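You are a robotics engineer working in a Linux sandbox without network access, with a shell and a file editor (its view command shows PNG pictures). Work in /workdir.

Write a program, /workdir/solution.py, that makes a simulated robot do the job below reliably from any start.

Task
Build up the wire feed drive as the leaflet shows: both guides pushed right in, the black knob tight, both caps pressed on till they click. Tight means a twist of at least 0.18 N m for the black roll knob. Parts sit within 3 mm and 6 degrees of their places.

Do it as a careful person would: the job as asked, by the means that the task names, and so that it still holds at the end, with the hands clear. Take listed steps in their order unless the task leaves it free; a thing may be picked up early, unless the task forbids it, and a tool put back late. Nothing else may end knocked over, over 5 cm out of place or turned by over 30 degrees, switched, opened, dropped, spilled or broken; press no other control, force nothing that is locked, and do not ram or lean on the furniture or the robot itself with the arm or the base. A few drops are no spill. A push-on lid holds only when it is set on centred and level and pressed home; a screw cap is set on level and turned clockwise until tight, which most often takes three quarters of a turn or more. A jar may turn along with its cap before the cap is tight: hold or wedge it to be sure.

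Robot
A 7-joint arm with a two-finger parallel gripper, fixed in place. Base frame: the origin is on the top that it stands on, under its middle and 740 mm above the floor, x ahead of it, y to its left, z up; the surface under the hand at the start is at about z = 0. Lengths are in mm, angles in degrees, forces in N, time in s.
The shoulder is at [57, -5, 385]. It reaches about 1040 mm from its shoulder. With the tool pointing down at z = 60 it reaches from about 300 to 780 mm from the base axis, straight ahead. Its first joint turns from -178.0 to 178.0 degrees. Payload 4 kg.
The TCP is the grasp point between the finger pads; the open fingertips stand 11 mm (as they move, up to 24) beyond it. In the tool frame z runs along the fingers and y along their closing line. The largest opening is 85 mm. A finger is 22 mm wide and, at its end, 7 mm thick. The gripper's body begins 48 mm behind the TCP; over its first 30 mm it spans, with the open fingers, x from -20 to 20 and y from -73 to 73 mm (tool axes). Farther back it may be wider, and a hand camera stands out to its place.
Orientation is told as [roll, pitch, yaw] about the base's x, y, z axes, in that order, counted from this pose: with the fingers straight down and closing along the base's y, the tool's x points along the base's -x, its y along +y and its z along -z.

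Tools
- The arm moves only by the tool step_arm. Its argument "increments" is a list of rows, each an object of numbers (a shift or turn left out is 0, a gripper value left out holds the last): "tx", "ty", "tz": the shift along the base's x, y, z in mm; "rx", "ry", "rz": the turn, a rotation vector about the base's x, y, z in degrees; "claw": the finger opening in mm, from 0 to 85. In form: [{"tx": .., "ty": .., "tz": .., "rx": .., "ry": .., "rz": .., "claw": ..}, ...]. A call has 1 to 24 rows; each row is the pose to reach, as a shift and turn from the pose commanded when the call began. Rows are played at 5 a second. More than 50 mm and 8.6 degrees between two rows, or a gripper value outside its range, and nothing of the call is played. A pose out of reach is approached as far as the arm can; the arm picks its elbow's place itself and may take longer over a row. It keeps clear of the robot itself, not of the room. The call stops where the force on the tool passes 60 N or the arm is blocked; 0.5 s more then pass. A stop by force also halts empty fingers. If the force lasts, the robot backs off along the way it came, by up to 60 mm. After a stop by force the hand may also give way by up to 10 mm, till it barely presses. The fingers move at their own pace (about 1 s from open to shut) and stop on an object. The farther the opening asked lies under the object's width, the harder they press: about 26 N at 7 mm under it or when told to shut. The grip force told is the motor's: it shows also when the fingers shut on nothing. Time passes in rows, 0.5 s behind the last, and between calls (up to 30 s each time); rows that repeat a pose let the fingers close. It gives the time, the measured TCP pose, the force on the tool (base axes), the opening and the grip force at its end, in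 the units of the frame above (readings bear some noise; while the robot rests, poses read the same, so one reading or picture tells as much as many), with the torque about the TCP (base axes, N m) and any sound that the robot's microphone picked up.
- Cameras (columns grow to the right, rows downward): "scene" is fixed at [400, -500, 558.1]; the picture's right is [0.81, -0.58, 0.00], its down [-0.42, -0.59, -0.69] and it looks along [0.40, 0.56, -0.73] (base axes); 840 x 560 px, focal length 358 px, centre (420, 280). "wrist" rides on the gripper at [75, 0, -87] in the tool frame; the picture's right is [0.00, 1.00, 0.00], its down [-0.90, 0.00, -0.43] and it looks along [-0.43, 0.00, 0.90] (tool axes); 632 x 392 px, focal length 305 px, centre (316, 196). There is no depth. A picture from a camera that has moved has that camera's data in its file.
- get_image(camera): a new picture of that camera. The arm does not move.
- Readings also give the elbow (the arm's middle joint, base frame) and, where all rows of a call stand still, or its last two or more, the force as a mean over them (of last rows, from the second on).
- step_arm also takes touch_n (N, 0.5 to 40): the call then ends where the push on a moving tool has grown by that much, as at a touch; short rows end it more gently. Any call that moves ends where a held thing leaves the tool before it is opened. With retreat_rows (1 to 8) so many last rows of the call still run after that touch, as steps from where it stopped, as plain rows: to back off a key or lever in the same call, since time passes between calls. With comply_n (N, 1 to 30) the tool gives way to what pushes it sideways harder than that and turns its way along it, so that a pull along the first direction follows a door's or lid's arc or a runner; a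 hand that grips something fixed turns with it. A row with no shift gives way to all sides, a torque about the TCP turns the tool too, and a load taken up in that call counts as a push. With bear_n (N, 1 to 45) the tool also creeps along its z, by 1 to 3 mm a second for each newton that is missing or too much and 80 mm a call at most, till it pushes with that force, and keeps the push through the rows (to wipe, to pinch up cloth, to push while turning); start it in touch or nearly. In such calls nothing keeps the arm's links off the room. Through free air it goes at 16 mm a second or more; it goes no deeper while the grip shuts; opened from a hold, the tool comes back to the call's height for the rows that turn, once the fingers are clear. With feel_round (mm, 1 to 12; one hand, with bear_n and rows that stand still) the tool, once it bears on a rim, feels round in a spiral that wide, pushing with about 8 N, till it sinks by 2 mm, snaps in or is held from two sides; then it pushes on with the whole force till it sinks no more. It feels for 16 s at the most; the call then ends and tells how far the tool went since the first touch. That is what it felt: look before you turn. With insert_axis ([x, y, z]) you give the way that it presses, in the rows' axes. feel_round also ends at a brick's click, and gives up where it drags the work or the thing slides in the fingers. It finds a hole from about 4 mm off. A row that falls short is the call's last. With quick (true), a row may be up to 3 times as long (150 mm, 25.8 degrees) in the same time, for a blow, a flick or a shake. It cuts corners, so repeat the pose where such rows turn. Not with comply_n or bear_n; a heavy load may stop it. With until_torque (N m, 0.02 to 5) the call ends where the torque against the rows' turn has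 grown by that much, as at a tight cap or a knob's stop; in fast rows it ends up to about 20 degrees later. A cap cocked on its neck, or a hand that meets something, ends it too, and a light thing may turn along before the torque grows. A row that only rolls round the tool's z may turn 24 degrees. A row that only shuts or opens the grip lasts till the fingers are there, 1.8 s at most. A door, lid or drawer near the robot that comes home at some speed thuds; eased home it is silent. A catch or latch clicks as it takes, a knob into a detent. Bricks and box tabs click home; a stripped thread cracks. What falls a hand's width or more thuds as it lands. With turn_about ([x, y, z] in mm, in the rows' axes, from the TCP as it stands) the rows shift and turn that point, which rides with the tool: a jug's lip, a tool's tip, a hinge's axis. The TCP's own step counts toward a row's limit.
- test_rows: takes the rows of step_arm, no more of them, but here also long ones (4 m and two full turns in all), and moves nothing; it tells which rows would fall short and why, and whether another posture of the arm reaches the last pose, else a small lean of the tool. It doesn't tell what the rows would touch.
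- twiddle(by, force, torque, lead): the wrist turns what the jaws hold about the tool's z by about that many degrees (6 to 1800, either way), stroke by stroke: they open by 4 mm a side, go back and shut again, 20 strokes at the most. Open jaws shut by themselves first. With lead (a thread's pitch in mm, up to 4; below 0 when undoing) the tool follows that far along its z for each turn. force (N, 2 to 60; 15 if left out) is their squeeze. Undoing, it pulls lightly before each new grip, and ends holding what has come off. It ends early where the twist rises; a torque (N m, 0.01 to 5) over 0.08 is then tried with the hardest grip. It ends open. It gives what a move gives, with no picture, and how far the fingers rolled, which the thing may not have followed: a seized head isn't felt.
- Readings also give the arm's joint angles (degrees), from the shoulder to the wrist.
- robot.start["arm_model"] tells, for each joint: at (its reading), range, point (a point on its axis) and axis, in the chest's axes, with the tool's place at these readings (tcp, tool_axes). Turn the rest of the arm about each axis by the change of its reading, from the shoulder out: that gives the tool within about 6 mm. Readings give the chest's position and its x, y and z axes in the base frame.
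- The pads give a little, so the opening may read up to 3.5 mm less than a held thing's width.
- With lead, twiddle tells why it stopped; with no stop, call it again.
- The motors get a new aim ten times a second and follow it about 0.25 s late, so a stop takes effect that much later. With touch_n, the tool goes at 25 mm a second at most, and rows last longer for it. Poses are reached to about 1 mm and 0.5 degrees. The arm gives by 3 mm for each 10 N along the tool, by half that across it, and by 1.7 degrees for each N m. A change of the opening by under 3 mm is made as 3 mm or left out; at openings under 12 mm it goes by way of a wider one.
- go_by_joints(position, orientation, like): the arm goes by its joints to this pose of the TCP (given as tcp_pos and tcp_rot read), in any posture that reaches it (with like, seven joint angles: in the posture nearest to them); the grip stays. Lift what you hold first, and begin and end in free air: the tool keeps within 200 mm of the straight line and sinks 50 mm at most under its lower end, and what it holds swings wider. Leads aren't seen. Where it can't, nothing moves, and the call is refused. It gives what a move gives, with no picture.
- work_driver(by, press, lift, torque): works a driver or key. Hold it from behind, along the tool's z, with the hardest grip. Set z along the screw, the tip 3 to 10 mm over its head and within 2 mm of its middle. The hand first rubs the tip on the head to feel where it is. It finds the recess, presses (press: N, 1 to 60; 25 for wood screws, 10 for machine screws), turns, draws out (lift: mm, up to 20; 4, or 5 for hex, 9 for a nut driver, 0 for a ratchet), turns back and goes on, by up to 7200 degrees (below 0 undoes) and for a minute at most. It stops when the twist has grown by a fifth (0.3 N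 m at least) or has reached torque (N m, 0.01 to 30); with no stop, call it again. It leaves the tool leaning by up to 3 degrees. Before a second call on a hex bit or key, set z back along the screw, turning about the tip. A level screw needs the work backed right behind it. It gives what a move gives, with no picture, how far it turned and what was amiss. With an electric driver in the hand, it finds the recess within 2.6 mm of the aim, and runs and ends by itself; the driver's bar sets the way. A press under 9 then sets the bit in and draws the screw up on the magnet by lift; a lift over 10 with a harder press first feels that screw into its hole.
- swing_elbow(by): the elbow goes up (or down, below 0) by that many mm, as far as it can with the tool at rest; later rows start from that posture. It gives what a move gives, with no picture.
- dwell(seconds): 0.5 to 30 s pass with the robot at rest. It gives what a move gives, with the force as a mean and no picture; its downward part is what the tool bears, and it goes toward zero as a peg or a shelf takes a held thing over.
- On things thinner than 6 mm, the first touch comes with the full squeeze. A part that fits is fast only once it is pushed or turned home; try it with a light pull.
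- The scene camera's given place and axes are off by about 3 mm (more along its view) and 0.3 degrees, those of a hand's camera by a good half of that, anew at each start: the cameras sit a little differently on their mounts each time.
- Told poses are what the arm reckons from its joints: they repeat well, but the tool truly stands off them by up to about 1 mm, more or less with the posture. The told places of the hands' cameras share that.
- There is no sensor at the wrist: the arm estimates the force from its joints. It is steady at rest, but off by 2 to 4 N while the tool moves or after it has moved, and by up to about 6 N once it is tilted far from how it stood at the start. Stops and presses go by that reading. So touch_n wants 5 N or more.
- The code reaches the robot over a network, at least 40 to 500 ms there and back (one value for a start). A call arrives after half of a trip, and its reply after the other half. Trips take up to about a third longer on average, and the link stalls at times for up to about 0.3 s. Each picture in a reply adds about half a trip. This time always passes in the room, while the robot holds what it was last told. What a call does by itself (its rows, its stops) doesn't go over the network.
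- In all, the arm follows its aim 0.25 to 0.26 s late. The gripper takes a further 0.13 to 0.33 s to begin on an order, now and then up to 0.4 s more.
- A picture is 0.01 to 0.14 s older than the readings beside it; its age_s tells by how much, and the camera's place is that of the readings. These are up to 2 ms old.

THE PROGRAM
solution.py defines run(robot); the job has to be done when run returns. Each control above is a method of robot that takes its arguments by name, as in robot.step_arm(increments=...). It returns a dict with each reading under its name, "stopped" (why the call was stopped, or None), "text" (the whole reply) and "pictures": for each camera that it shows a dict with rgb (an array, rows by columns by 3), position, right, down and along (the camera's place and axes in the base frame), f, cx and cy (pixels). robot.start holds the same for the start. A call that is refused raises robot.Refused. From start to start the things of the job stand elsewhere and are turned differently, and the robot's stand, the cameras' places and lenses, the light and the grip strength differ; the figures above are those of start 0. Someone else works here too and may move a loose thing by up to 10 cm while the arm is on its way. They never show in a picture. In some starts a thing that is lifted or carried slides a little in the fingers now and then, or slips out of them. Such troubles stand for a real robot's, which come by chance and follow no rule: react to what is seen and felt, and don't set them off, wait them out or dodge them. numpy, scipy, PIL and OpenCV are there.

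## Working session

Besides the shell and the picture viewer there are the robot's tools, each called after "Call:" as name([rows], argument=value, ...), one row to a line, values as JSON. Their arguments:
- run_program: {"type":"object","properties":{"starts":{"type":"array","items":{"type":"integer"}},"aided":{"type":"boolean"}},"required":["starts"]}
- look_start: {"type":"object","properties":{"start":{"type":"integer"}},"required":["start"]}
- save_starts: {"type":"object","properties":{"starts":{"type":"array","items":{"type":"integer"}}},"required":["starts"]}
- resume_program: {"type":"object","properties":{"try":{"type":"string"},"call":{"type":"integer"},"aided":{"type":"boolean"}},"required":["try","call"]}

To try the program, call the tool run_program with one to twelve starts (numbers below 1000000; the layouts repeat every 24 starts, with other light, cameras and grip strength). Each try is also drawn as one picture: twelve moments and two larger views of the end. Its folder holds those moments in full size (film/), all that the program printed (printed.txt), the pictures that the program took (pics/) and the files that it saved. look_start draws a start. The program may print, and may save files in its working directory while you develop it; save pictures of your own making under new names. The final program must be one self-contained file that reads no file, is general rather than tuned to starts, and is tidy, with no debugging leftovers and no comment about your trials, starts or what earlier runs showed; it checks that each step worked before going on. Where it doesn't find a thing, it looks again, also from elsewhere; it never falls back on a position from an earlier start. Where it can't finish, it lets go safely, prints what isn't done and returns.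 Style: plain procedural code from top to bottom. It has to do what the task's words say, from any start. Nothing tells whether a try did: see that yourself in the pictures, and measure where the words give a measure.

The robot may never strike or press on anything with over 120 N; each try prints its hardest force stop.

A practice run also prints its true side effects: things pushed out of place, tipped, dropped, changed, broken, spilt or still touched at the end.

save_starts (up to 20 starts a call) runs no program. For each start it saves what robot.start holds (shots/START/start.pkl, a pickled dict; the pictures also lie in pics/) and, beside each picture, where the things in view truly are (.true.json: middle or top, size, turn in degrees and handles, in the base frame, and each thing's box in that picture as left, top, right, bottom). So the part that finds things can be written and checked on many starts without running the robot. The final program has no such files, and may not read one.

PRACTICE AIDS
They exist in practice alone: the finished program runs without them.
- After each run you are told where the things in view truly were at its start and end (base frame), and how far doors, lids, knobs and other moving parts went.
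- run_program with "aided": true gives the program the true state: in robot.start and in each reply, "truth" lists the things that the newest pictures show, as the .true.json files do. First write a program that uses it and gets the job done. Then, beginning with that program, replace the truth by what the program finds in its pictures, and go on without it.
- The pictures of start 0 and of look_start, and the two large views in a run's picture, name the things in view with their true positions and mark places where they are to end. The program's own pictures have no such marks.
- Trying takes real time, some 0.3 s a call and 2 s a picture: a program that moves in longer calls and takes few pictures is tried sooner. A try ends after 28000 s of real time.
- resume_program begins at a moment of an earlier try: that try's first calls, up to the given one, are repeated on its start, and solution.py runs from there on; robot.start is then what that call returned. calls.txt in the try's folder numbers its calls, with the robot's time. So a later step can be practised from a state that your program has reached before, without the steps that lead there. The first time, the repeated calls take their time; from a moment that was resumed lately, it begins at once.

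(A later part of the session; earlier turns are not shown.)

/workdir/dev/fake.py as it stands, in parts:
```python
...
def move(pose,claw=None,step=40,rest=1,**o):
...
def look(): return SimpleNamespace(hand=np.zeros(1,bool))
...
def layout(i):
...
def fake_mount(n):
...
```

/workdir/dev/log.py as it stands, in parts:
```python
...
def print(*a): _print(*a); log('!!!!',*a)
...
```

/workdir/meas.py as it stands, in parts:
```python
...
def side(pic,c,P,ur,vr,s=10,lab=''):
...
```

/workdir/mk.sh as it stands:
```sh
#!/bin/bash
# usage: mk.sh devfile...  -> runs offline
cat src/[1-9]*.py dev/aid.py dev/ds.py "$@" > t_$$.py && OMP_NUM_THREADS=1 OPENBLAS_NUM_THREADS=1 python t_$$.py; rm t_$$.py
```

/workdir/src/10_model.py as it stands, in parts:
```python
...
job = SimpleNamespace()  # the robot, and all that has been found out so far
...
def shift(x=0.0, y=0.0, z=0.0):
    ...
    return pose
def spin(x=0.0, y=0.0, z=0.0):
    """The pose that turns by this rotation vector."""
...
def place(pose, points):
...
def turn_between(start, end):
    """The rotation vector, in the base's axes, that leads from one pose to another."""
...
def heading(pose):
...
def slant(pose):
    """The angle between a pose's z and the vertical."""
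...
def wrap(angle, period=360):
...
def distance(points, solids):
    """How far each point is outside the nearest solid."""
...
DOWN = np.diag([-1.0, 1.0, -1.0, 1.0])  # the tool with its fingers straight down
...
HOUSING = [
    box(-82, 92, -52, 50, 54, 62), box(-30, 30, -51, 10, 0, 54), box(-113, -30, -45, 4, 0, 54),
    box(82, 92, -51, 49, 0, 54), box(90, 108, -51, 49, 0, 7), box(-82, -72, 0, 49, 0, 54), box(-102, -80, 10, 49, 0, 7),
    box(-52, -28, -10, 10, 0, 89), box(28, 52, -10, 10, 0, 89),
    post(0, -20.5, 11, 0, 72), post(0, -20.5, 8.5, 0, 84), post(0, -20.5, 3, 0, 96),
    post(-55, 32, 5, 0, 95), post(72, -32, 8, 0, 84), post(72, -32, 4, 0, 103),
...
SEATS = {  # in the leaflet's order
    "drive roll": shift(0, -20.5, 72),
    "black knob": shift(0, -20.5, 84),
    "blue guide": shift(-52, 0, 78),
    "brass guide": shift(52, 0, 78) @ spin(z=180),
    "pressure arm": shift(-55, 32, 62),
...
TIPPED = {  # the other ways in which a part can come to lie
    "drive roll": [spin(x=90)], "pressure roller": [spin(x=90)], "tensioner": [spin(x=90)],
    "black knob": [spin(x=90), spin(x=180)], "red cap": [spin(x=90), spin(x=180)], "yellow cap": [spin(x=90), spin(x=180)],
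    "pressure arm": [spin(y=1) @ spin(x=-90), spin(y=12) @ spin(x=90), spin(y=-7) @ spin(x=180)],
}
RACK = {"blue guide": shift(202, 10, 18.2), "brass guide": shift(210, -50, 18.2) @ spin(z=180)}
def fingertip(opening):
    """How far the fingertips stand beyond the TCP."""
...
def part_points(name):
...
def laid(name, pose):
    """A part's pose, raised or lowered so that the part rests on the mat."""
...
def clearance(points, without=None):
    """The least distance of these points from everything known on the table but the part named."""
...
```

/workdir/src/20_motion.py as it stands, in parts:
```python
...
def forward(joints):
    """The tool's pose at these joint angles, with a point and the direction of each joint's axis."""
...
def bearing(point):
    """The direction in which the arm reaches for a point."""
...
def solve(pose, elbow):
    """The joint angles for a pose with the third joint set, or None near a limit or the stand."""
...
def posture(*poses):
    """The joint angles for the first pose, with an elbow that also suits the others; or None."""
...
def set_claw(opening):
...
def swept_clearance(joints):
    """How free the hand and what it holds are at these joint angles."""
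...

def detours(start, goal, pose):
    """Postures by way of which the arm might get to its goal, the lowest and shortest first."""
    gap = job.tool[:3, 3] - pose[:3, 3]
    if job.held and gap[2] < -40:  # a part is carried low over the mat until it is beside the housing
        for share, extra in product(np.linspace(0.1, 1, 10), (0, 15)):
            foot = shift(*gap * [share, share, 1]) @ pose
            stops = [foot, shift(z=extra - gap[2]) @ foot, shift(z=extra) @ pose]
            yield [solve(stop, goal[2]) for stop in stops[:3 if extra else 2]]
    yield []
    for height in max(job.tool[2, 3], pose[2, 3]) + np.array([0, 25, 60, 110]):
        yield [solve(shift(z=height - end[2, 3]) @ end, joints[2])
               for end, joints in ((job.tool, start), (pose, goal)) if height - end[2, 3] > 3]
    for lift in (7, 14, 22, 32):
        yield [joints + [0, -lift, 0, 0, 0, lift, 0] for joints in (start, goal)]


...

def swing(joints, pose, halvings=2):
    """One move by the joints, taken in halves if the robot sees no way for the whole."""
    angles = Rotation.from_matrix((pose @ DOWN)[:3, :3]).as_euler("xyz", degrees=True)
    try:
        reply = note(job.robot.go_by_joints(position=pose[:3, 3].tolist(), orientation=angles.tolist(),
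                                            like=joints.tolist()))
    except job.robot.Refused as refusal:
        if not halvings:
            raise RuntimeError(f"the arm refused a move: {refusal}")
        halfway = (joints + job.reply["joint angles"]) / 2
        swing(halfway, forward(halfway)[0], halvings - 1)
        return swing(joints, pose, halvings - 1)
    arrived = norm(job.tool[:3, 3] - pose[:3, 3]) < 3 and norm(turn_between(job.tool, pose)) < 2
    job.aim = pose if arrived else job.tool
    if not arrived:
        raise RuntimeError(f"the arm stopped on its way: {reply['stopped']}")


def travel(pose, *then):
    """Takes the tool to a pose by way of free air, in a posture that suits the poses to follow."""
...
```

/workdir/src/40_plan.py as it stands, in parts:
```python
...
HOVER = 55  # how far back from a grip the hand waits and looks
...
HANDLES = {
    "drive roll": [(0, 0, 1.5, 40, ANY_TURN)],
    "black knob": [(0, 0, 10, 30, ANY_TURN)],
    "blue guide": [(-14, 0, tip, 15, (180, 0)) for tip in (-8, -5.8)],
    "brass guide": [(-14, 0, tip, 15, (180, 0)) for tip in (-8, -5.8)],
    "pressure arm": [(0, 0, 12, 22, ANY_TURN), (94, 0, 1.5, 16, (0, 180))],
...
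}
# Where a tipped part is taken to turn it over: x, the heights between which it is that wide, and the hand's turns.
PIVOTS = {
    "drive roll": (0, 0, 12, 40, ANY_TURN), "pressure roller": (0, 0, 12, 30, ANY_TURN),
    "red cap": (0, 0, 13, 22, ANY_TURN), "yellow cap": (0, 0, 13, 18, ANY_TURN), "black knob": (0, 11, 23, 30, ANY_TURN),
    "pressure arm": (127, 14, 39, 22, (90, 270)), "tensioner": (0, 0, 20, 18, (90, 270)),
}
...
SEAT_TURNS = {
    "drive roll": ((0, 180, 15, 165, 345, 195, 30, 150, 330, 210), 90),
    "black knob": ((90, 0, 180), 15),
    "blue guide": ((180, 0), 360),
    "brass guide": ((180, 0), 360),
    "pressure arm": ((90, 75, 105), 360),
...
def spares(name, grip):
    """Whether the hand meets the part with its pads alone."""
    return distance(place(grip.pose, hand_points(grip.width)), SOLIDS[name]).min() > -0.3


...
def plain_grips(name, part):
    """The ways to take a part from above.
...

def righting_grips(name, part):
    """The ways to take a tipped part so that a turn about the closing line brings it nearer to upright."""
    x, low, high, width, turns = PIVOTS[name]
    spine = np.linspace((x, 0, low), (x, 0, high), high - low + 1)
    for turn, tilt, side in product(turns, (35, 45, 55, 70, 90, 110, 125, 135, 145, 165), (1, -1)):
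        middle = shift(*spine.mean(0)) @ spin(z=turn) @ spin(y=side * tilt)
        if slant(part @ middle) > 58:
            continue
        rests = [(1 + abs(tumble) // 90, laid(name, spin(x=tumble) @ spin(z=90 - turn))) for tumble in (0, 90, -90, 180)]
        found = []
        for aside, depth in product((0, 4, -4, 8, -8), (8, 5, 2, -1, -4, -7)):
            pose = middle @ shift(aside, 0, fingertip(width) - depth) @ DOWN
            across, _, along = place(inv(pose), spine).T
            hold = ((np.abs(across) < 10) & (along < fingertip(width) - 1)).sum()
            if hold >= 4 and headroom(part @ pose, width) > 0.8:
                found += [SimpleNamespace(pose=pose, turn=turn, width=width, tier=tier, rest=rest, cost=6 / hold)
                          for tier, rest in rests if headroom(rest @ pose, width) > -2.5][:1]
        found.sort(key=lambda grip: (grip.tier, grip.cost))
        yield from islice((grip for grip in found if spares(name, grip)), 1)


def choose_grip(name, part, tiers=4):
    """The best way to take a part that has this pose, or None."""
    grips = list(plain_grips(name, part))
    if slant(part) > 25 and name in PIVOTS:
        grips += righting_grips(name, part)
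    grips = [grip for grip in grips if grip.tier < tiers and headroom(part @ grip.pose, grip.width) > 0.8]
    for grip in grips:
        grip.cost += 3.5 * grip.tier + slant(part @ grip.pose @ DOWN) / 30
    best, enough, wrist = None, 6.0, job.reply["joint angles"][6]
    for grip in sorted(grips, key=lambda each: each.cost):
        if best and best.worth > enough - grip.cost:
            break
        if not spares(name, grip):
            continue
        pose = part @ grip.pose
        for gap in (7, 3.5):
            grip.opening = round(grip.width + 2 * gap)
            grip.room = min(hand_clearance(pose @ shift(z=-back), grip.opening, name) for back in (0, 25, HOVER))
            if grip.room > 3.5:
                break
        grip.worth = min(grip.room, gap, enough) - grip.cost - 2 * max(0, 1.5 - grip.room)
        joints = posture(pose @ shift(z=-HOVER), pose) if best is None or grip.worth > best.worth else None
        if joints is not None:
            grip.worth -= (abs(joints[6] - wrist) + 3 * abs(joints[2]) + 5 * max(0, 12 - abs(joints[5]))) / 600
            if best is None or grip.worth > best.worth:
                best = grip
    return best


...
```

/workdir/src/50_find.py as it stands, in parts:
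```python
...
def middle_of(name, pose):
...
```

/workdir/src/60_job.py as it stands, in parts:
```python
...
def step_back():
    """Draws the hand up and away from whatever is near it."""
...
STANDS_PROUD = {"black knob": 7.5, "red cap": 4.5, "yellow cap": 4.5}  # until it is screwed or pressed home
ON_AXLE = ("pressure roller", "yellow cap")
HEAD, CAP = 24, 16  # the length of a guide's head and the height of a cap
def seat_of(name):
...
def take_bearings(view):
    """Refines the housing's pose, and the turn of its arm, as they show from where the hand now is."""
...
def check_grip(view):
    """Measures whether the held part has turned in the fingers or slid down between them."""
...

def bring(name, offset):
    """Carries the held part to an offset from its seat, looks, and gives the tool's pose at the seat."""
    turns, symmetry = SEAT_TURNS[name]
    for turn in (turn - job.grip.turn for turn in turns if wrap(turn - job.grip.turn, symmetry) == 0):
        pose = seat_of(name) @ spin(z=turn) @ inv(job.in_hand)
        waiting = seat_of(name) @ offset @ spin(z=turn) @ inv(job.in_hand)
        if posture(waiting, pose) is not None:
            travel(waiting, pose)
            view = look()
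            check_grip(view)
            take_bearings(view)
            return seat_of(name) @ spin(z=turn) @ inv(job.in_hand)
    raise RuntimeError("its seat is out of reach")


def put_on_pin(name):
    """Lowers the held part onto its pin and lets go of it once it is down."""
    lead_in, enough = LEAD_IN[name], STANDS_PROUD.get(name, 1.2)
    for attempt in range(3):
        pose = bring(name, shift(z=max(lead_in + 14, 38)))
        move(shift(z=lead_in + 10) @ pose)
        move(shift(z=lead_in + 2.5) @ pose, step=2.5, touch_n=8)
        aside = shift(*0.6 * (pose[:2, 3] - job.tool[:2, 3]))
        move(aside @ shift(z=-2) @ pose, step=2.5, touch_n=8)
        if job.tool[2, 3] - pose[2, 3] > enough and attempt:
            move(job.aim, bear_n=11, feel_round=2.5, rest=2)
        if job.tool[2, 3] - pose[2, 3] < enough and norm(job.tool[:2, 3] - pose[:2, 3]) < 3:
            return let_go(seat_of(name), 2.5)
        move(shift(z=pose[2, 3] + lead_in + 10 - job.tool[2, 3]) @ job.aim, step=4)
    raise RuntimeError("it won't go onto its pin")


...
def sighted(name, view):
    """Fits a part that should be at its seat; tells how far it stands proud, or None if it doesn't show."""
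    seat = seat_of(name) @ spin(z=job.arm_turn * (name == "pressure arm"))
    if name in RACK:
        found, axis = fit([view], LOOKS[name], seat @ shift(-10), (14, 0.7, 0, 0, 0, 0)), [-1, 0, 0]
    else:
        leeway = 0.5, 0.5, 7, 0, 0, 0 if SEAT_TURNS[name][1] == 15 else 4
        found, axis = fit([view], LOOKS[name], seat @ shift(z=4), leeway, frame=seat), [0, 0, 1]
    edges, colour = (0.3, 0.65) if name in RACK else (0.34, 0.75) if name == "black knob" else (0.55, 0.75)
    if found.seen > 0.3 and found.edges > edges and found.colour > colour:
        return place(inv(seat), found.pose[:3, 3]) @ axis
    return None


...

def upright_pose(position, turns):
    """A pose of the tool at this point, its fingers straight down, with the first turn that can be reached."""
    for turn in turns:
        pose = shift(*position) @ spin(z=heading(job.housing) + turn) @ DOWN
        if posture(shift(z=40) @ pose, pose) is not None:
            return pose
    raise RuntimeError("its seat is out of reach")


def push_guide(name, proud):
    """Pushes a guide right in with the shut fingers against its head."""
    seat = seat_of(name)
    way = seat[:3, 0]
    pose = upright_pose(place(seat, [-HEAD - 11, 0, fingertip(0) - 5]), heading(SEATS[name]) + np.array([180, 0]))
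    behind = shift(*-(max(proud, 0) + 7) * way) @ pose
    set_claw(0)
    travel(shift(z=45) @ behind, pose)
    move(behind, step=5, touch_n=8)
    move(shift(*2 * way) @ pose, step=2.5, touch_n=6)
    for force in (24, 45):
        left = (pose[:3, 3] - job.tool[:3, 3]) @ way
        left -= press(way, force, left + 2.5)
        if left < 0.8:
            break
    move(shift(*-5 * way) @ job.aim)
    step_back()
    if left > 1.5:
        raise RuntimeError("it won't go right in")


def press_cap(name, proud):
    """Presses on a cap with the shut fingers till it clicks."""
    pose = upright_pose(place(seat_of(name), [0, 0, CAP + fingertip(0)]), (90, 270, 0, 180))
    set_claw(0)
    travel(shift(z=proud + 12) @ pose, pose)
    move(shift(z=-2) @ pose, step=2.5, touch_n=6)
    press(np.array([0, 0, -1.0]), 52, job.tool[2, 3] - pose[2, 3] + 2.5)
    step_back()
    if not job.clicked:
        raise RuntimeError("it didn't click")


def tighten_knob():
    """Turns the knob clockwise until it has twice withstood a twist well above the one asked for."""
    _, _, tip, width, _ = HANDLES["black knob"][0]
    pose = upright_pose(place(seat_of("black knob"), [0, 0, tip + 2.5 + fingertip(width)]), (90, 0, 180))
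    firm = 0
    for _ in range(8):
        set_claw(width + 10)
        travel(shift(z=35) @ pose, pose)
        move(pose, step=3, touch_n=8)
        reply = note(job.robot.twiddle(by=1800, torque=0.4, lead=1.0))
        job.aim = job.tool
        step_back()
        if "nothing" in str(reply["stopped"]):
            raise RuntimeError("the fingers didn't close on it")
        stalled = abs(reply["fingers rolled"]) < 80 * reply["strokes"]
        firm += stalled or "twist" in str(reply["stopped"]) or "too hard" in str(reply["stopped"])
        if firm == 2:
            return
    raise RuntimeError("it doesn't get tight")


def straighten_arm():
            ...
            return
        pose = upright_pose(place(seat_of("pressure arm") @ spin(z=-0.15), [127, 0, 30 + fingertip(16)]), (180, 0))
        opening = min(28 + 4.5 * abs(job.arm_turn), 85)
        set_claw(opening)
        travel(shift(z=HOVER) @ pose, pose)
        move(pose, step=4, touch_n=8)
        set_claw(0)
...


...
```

```bash
cd /workdir && python - <<'EOF'
s=open('src/60_job.py').read()
a=s.index("def bring("); b=s.index("def put_on_pin(")
s=s[:a]+'''def reachable(frame, stances, tool, offset):
    """The first stance in a frame at which the arm can hold this tool pose, and also wait at an offset from it."""
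    for stance in stances:
        if posture(frame @ offset @ stance @ tool, frame @ stance @ tool) is not None:
            return stance
    raise RuntimeError("its seat is out of reach")


def bring(name, offset):
    """Carries the held part to an offset from its seat, looks, and gives the tool's pose at the seat."""
    turns, symmetry = SEAT_TURNS[name]
    stances = [spin(x=roll) @ spin(z=turn - job.grip.turn) for roll, turn in product(ROLLS.get(name, [0]), turns)
               if wrap(turn - job.grip.turn, symmetry) == 0]
    stance = reachable(seat_of(name), stances, inv(job.in_hand), offset)
    travel(*(seat_of(name) @ each @ stance @ inv(job.in_hand) for each in (offset, np.eye(4))))
    view = look()
    check_grip(view)
    take_bearings(view)
    return seat_of(name) @ stance @ inv(job.in_hand)


'''+s[b:]
a=s.index("def upright_pose("); b=s.index("def push_guide(")
s=s[:a]+'''def approach(frame, turns, tip, opening, offset, rolls=(0,)):
    """Brings the empty hand to an offset from the pose that has its fingertips at a point of a frame; gives that pose."""
    tool = shift(z=fingertip(opening)) @ DOWN
    stances = [spin(x=roll) @ shift(*tip) @ spin(z=turn) for roll, turn in product(rolls, turns)]
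    pose = reachable(frame, stances, tool, offset) @ tool
    set_claw(opening)
    travel(frame @ offset @ pose, frame @ pose)
    return frame @ pose


'''+s[b:]
s=s.replace('''    seat = seat_of(name)
    way = seat[:3, 0]
    pose = upright_pose(place(seat, [-HEAD - 11, 0, fingertip(0) - 5]), heading(SEATS[name]) + np.array([180, 0]))
    behind = shift(*-(max(proud, 0) + 7) * way) @ pose
    set_claw(0)
    travel(shift(z=45) @ behind, pose)
    move(behind, step=5, touch_n=8)
''','''    way, behind = seat_of(name)[:3, 0], max(proud, 0) + 7
    pose = approach(seat_of(name), (180, 0), (-HEAD - 11, 0, -5), 0, shift(-behind, 0, 40), ROLLS[name])
    move(shift(*-behind * way) @ pose, step=5, touch_n=8)
''')
s=s.replace('''    pose = upright_pose(place(seat_of(name), [0, 0, CAP + fingertip(0)]), (90, 270, 0, 180))
    set_claw(0)
    travel(shift(z=proud + 12) @ pose, pose)
''','''    pose = approach(seat_of(name), (90, 270, 0, 180), (0, 0, CAP), 0, shift(z=proud + 12))
''')
s=s.replace('''    _, _, tip, width, _ = HANDLES["black knob"][0]
    pose = upright_pose(place(seat_of("black knob"), [0, 0, tip + 2.5 + fingertip(width)]), (90, 0, 180))
    firm = 0
    for _ in range(8):
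        set_claw(width + 10)
        travel(shift(z=35) @ pose, pose)
''','''    firm = 0
    for _ in range(8):
        pose = approach(seat_of("black knob"), (90, 0, 180), (0, 0, 13.5), 40, shift(z=35))
''')
s=s.replace('''        pose = upright_pose(place(seat_of("pressure arm") @ spin(z=-0.15), [127, 0, 30 + fingertip(16)]), (180, 0))
        opening = min(28 + 4.5 * abs(job.arm_turn), 85)
        set_claw(opening)
        travel(shift(z=HOVER) @ pose, pose)
''','''        opening = min(28 + 4.5 * abs(job.arm_turn), 60)
        pose = approach(seat_of("pressure arm") @ spin(z=-0.15), (180, 0), (127, 0, 31), opening, shift(z=45))
''')
s=s.replace('''ON_AXLE = (''','''ROLLS = {"blue guide": (0, 10, 18), "brass guide": (0,)}  # leaning about the far guide's axis gains reach
ON_AXLE = (''')
open('src/60_job.py','w').write(s)
EOF
cat >> dev/fake.py <<'EOF'
def fake_fasten(n):
    if n in RACK: move(approach(seat_of(n),(180,0),(-HEAD-11,0,-5),0,shift(-10,0,40),ROLLS[n])); step_back()
    if n.endswith('cap'): move(approach(seat_of(n),(90,270,0,180),(0,0,CAP),0,shift(z=16))); step_back()
    if n=='red cap': move(approach(seat_of("pressure arm"),(180,0),(127,0,31),35,shift(z=45))); step_back()
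    if n=='black knob': move(approach(seat_of(n),(90,0,180),(0,0,13.5),40,shift(z=35))); step_back()
EOF
cat > dev/t20.py <<'EOF'
# random drops
rng=np.random.default_rng(int(os.environ['K'])); names=list(SEATS)
for it in range(int(os.environ.get('N',30))):
    i=int(rng.integers(24)); layout(i); n=names[rng.integers(9)]
    if n not in job.parts: continue
    for m in names[:names.index(n)]: job.parts[m]=seat_of(m); job.placed.append(m)
    rests=TIPPED.get(n,[np.eye(4)]); k=int(rng.integers(len(rests))); src=job.parts[n][:3,3]
    for _ in range(100):
        a=rng.uniform(); p=src*(1-a)+a*job.housing[:3,3]+np.r_[rng.normal(0,25,2),0]
        P=shift(p[0],p[1])@spin(z=rng.uniform(0,360))@laid(n,rests[k])
        if clearance(place(P,part_points(n)),n)>1: break
    job.parts[n]=P; t0=time.time(); loc=place(inv(job.housing),P[:3,3]).round()[:2]
    try: fake_mount(n); fake_fasten(n); res='ok'
    except RuntimeError as e: res='FAIL '+str(e)
    print(res,f'L{i} {n} rest{k}',loc,round(heading(inv(job.housing)@P)),'%.0fs'%(time.time()-t0),TRACE,flush=True)
EOF
(K=0 N=30 timeout 560 ./mk.sh dev/fake.py dev/t20.py > v/o0.txt 2>&1 &  K=1 N=30 timeout 560 ./mk.sh dev/fake.py dev/t20.py > v/o1.txt 2>&1; wait); cat v/o0.txt v/o1.txt | sed 's/np.float64//g; s/[()]//g' | sort | cut -c1-200 > v/o.txt; grep -c ^ok v/o.txt; grep -v ^ok v/o.txt
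```

```text
35
FAIL no free way for the arm L13 yellow cap rest1 [ 85. -79.] 140 3s [2, 35, 11.6]
FAIL no free way for the arm L14 yellow cap rest1 [ 31. -81.] -70 5s [2, 35, 16.4]
FAIL no free way for the arm L19 black knob rest0 [  6. -80.] -52 6s [2, 30, 12.6, 1, 38, 38.2]
FAIL no free way for the arm L19 black knob rest1 [  93. -114.] -82 9s [2, 35, 5.4, 1, 43, 37.9]
FAIL no free way for the arm L4 tensioner rest0 [-241.   26.] 125 1s [1, 55, 3.5]
FAIL no grip on it suits its seat L1 yellow cap rest1 [  30. -177.] -63 7s [2, 35, 25.9, 2, 0, 32.3, 2, 0, 32.3, 2, 0, 32.3, 2, 0, 32.3, 2, 0, 32.3, 2, 0, 32.3, 2, 0, 32.3, 2, 0, 32.3]
FAIL the fingers can't get at it L10 tensioner rest0 [-198.   27.] 26 0s [1, 55, -17.9]
FAIL the fingers can't get at it L11 pressure arm rest2 [-60. -89.] -118 1s [None]
FAIL the fingers can't get at it L11 red cap rest0 [ 66. -47.] 22 2s [1, 38, -4.8]
FAIL the fingers can't get at it L12 blue guide rest0 [146. -18.] 87 1s [0, 0, -6.0]
FAIL the fingers can't get at it L14 pressure roller rest0 [52. 34.] -98 3s [2, 30, -9.5]
FAIL the fingers can't get at it L15 brass guide rest0 [127.  -2.] 63 1s [0, 0, -8.6]
FAIL the fingers can't get at it L15 drive roll rest0 [-27.  49.] 84 3s [2, 36, -5.3]
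FAIL the fingers can't get at it L20 drive roll rest0 [29. 32.] -154 3s [2, 15, -6.8]
FAIL the fingers can't get at it L20 pressure roller rest0 [29. 21.] 159 3s [2, 36, -8.9]
FAIL the fingers can't get at it L20 tensioner rest0 [-139.   19.] 153 0s [2, 55, -6.8]
FAIL the fingers can't get at it L21 black knob rest0 [ 78. -72.] -118 3s [2, 47, -6.5]
FAIL the fingers can't get at it L21 blue guide rest0 [33. 43.] -139 1s [1, 0, -7.2]
FAIL the fingers can't get at it L23 blue guide rest0 [141.  -1.] 122 2s [0, 0, -6.0]
FAIL the fingers can't get at it L3 blue guide rest0 [133.   5.] -88 1s [0, 0, -6.5]
FAIL the fingers can't get at it L4 black knob rest0 [ 6. 29.] -102 3s [2, 30, -6.2]
FAIL the fingers can't get at it L5 blue guide rest0 [48. 23.] 147 1s [1, 0, -9.6]
FAIL the fingers can't get at it L8 blue guide rest0 [133. -26.] 77 1s [1, 27, -6.2]
FAIL the fingers can't get at it L8 brass guide rest0 [124.  -5.] -90 1s [1, 27, -5.6]
FAIL the fingers can't get at it L9 tensioner rest0 [-224.   77.] 77 0s [1, 55, -13.5]
```

```bash
cd /workdir && cat > dev/t21.py <<'EOF'
_route=route
def route(goal,pose):
    try: return _route(goal,pose)
    except RuntimeError:
        start=np.array(job.reply['joint angles']); print('start',start.round(),'goal',goal.round(),'%.1f %.1f'%(swept_clearance(start),swept_clearance(goal)))
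        for stops in list(detours(start,goal,pose))[-9:]:
            if any(s is None for s in stops): print('  none'); continue
            print('  ',[round(min(swept_clearance(j) for j in np.linspace(a,b,15))) for a,b in zip([start]+stops,stops+[goal])],end='')
        print(); raise
for i,n,k,x,y,h in ((13,'yellow cap',1,85,-79,140),(19,'black knob',0,6,-80,-52),(4,'tensioner',0,-241,26,125)):
    layout(i); names=list(SEATS)
    for m in names[:names.index(n)]: job.parts[m]=seat_of(m); job.placed.append(m)
    job.parts[n]=job.housing@shift(x,y)@spin(z=h)@laid(n,TIPPED[n][k])
    try: fake_mount(n); print('ok',TRACE)
    except RuntimeError as e: print(e,TRACE)
EOF
./mk.sh dev/fake.py dev/t21.py 2>&1 | sed 's/np.float64//g'
```

```text
start [ 86.  56.   2. 138. 132.  41. -20.] goal [  15.   72.    0.  133. -103.   57. -149.] 13.7 28.6
   [-34]   [-33, 29]   [13, -21, 29]   [12, 3, 29]  none
   [6, -16, 13]   [7, -19, 13]   [6, -18, 15]   [9, -20, 13]
no free way for the arm [(2, 35, (11.0))]
start [ 82.  70. -48. 120.  93.  82.  27.] goal [  47.   72.    0.  135. -115.   63. -149.] 35.0 30.0
   [-44]   [-42, 30]   [35, -43, 30]   [35, -44, 30]  none
   [35, -43, 30]   [35, -41, 30]   [35, -45, 30]   [35, -43, 30]
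no free way for the arm [(2, 30, (12.8)), (1, 38, (37.7))]
start [  86.   27.    0.  118.   42.   40. -120.] goal [ 34.  77.   0.  65. -66.  64. 136.] 151.1 8.9
   [-2]   [9, 4]   [151, 9, 3]   [151, 9, 1]   [151, 9, -3]   [136, -2, -2]   [118, -5, -5]   [94, 1, -5]   [64, 23, -5]
no free way for the arm [(1, 55, (4.8))]
```

```bash
cd /workdir && python - <<'EOF'
s=open('src/20_motion.py').read()
a=s.index("def detours("); b=s.index("def swing(")
s=s[:a]+'''def low_ways(goal, pose):
    """Ways that carry a part low over the mat, if need be round the housing's front, and lift it as late as can be."""
    gap, front = job.tool[:3, 3] - pose[:3, 3], -job.housing[:3, 1]
    far = max(norm(gap[:2]), 1)
    for reach, way in product(np.arange(0, far + 25, 25), (gap * [1, 1, 0] / far, front)):
        foot = shift(*min(reach, far) * way + [0, 0, gap[2]]) @ pose
        low = solve(foot, goal[2])
        if low is not None and swept_clearance(low) > 3:
            lane = [solve(shift(*front * max(125 + place(inv(job.housing), end[:3, 3])[1], 0)) @ end, goal[2])
                    for end in (job.tool, foot)]
            for extra in (0, 15):
                rise = [solve(shift(z=height) @ end, goal[2]) for height, end in ((extra - gap[2], foot), (extra, pose))]
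                yield from (lane[skip:] + [low] + rise for skip in (2, 1, 0))


def detours(start, goal, pose):
    """Postures by way of which the arm might get to its goal, the lowest and shortest first."""
    ends = (job.tool, start), (pose, goal)
    if job.held and pose[2, 3] > job.tool[2, 3] + 40:
        yield from low_ways(goal, pose)
    yield []
    for height in max(job.tool[2, 3], pose[2, 3]) + np.array([0, 25, 60, 110]):
        yield [solve(shift(z=height - end[2, 3]) @ end, joints[2]) for end, joints in ends]
        turn, way = turn_between(job.tool, pose), (pose - job.tool)[:2, 3]
        yield [solve(shift(*job.tool[:2, 3] + share * way, height) @ spin(*share * turn) @ shift(*-job.tool[:3, 3]) @ job.tool,
                     start[2] + share * (goal[2] - start[2])) for share in np.linspace(0, 1, 5)]
    for lift in (7, 14, 22, 32):
        yield [joints + [0, -lift, 0, 0, 0, lift, 0] for joints in (start, goal)]
    exits = [[joints, solve(shift(z=70) @ end, joints[2]), solve(end @ shift(z=-70), joints[2])] for end, joints in ends]
    for (shoulder, elbow), leave, arrive in product(((25, 85), (5, 90)), *exits):
        upright = [np.array([bearing(end[:3, 3]), shoulder, 0, elbow, 0, elbow - shoulder, joints[6]]) for end, joints in ends]
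        yield [leave, *upright, arrive]


def leg_is_free(start, end, wanted):
    """Whether the way between two postures is free; a short or upright one may be as tight as its ends."""
    start, end = np.array(start), np.array(end)
    if norm((forward(start)[0] - forward(end)[0])[:2]) < 5:
        wanted = min(wanted, max(min(swept_clearance(start), swept_clearance(end)) - 3, -3))
    count = 3 + int(np.abs((end - start) * [3, 4, 2, 3, 2, 2, 1]).max() / 6)
    return all(swept_clearance(joints) > wanted for joints in np.linspace(end, start, count))


def route(goal, pose):
    """Postures that lead to the goal through free air."""
    start, is_free = np.array(job.reply["joint angles"], float), lru_cache(None)(leg_is_free)
    ends = min(swept_clearance(start), swept_clearance(goal))
    for wanted in (10, 4, ends - 3) if job.held else (np.clip(ends - 4, 10, 25), 8, ends - 3):
        for stops in detours(start, goal, pose):
            if all(stop is not None for stop in stops):
                way = [start, *stops, goal]
                if all(is_free(tuple(a), tuple(b), wanted) for a, b in zip(way[-2::-1], way[::-1])):
                    return [b for a, b in zip(way, stops) if np.abs(a - b).max() > 0.5 < np.abs(b - goal).max()]
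    raise RuntimeError("no free way for the arm")


'''+s[b:]
open('src/20_motion.py','w').write(s)

s=open('src/40_plan.py').read()
s=s.replace("grip.cost += 3.5 * grip.tier +","grip.cost += 3.5 * grip.tier ** 2 +")
s=s.replace('''def righting_grips(''','''def rolled_grips(name):
    """The ways to take a long part where it is round, with the hand rolled about the part's axis."""
    for (x, z, width), turn, roll, depth in product(ROUNDS[name], (0, 180), (0, 10, -10, 17, -17), (4.5, 2)):
        pose = shift(x, 0, z) @ spin(x=roll) @ spin(z=turn) @ shift(z=fingertip(width) - depth) @ DOWN
        yield SimpleNamespace(pose=pose, turn=turn, width=width, tier=1, rest=laid(name, spin(z=90 - turn)), cost=6 / depth)


def righting_grips(''')
s=s.replace('''# Where a tipped part''','''ROUNDS = {  # where a long part is round: x, the height of its axis and its width
    "blue guide": [(-14, 0, 15), (14, 0, 10)], "brass guide": [(-14, 0, 15), (14, 0, 10)],
    "tensioner": [(30, 10, 6), (58, 10, 6), (103, 10, 20)],
}
# Where a tipped part''')
s=s.replace('''    if slant(part) > 25 and name in PIVOTS:''','''    if name in ROUNDS:
        grips += rolled_grips(name)
    if slant(part) > 25 and name in PIVOTS:''')
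open('src/40_plan.py','w').write(s)
EOF
grep -n "rest" src/40_plan.py | head -20
```

```text
54:    """How far the fingers are over the mat; the rest of the hand has to keep 11 mm higher."""
80:    A grip's tier counts the times that the part has to be set down and taken again; rest is how it then lies.
91:            yield SimpleNamespace(pose=pose, turn=turn, width=width, tier=int(not fits), rest=laid(name, spin(z=90 - turn)),
99:        yield SimpleNamespace(pose=pose, turn=turn, width=width, tier=1, rest=laid(name, spin(z=90 - turn)), cost=6 / depth)
110:        rests = [(1 + abs(tumble) // 90, laid(name, spin(x=tumble) @ spin(z=90 - turn))) for tumble in (0, 90, -90, 180)]
117:                found += [SimpleNamespace(pose=pose, turn=turn, width=width, tier=tier, rest=rest, cost=6 / hold)
118:                          for tier, rest in rests if headroom(rest @ pose, width) > -2.5][:1]
167:    margin = np.vstack([place(job.grip.rest, part_points(name)[::4]) + [x, y, 0] for x, y in product((-15, 15), repeat=2)])
171:        tool = frame @ job.grip.rest @ inv(job.in_hand)
175:            grip = choose_grip(name, frame @ job.grip.rest, tiers=max(job.grip.tier, 1))
177:                return frame @ job.grip.rest
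```

```bash
cd /workdir && python - <<'EOF'
s=open('src/40_plan.py').read()
a=s.index("ROUNDS = {"); b=s.index("# Where a tipped part")
s=s[:a]+'''# Where a part can be taken as it lies: x and z of its middle there, and its width when upright and when on its side.
WAISTS = {
    "blue guide": [(-14, 0, 15, 15), (14, 0, 10, 10)], "brass guide": [(-14, 0, 15, 15), (14, 0, 10, 10)],
    "tensioner": [(30, 10, 6, 6), (58, 10, 6, 6), (103, 10, 20, 20)], "pressure arm": [(94, 5, 16, 10), (25, 5, 16, 10)],
    "drive roll": [(0, 6, 40, 12)], "pressure roller": [(0, 6, 30, 12)], "black knob": [(0, 12, 30, 24)],
    "red cap": [(0, 8, 22, 16)], "yellow cap": [(0, 8, 18, 16)],
}
'''+s[b:]
a=s.index("def rolled_grips("); b=s.index("def righting_grips(")
s=s[:a]+'''def makeshift_grips(name, part):
    """The ways to take a part across its length, however it lies, only to bring it into the open."""
    quarters = round(slant(part) / 90)
    leans = [(0, 0), (10, 0), (-10, 0), (17, 0), (-17, 0), (0, 20), (0, -20), (0, 35), (0, -35)]
    for (x, z, *widths), turn, (roll, tilt), depth in product(WAISTS[name], (0, 180), leans, (5, 2)):
        width = widths[quarters % 2]
        pose = (shift(*place(part, [x, 0, z])) @ spin(z=heading(part)) @ spin(x=roll) @ spin(z=turn) @ spin(y=tilt)
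                @ shift(z=fingertip(width) - depth) @ DOWN)
        rest = laid(name, spin(z=90 - turn - heading(part)) @ shift(*-part[:3, 3]) @ part)
        yield SimpleNamespace(pose=inv(part) @ pose, turn=turn, width=width, tier=1 + quarters, rest=rest,
                              cost=6 / depth, overlap=3 * abs(roll) / 17 + 0.3)


'''+s[b:]
s=s.replace('''    grips = list(plain_grips(name, part))
    if name in ROUNDS:
        grips += rolled_grips(name)
''','''    grips = [*plain_grips(name, part), *makeshift_grips(name, part)]
''')
s=s.replace("SOLIDS[name]).min() > -0.3","SOLIDS[name]).min() > -getattr(grip, \"overlap\", 0.3)")
open('src/40_plan.py','w').write(s)
s=open('dev/t20.py').read()
s=s.replace("if clearance(place(P,part_points(n)),n)>1: break","if clearance(place(P,part_points(n)),n)>1 and distance(place(inv(job.housing),[middle_of(n,P)*[1,1,0]+[0,0,58]]),HOUSING[:1])[0]>5: break")
open('dev/t20.py','w').write(s)
EOF
(K=0 N=40 timeout 570 ./mk.sh dev/fake.py dev/t20.py > v/o0.txt 2>&1 &  K=1 N=40 timeout 570 ./mk.sh dev/fake.py dev/t20.py > v/o1.txt 2>&1; wait); cat v/o0.txt v/o1.txt | sed 's/np.float64//g; s/[()]//g' | sort | cut -c1-200 > v/o.txt; grep -c ^ok v/o.txt; grep -v ^ok v/o.txt; grep -o " [0-9]*s " v/o.txt | sort -n | tail -5 | xargs
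```

```text
79
FAIL the fingers can't get at it L21 black knob rest0 [ 78. -72.] -118 5s [2, 20, -4.7]
25s 26s 27s 27s 40s
```

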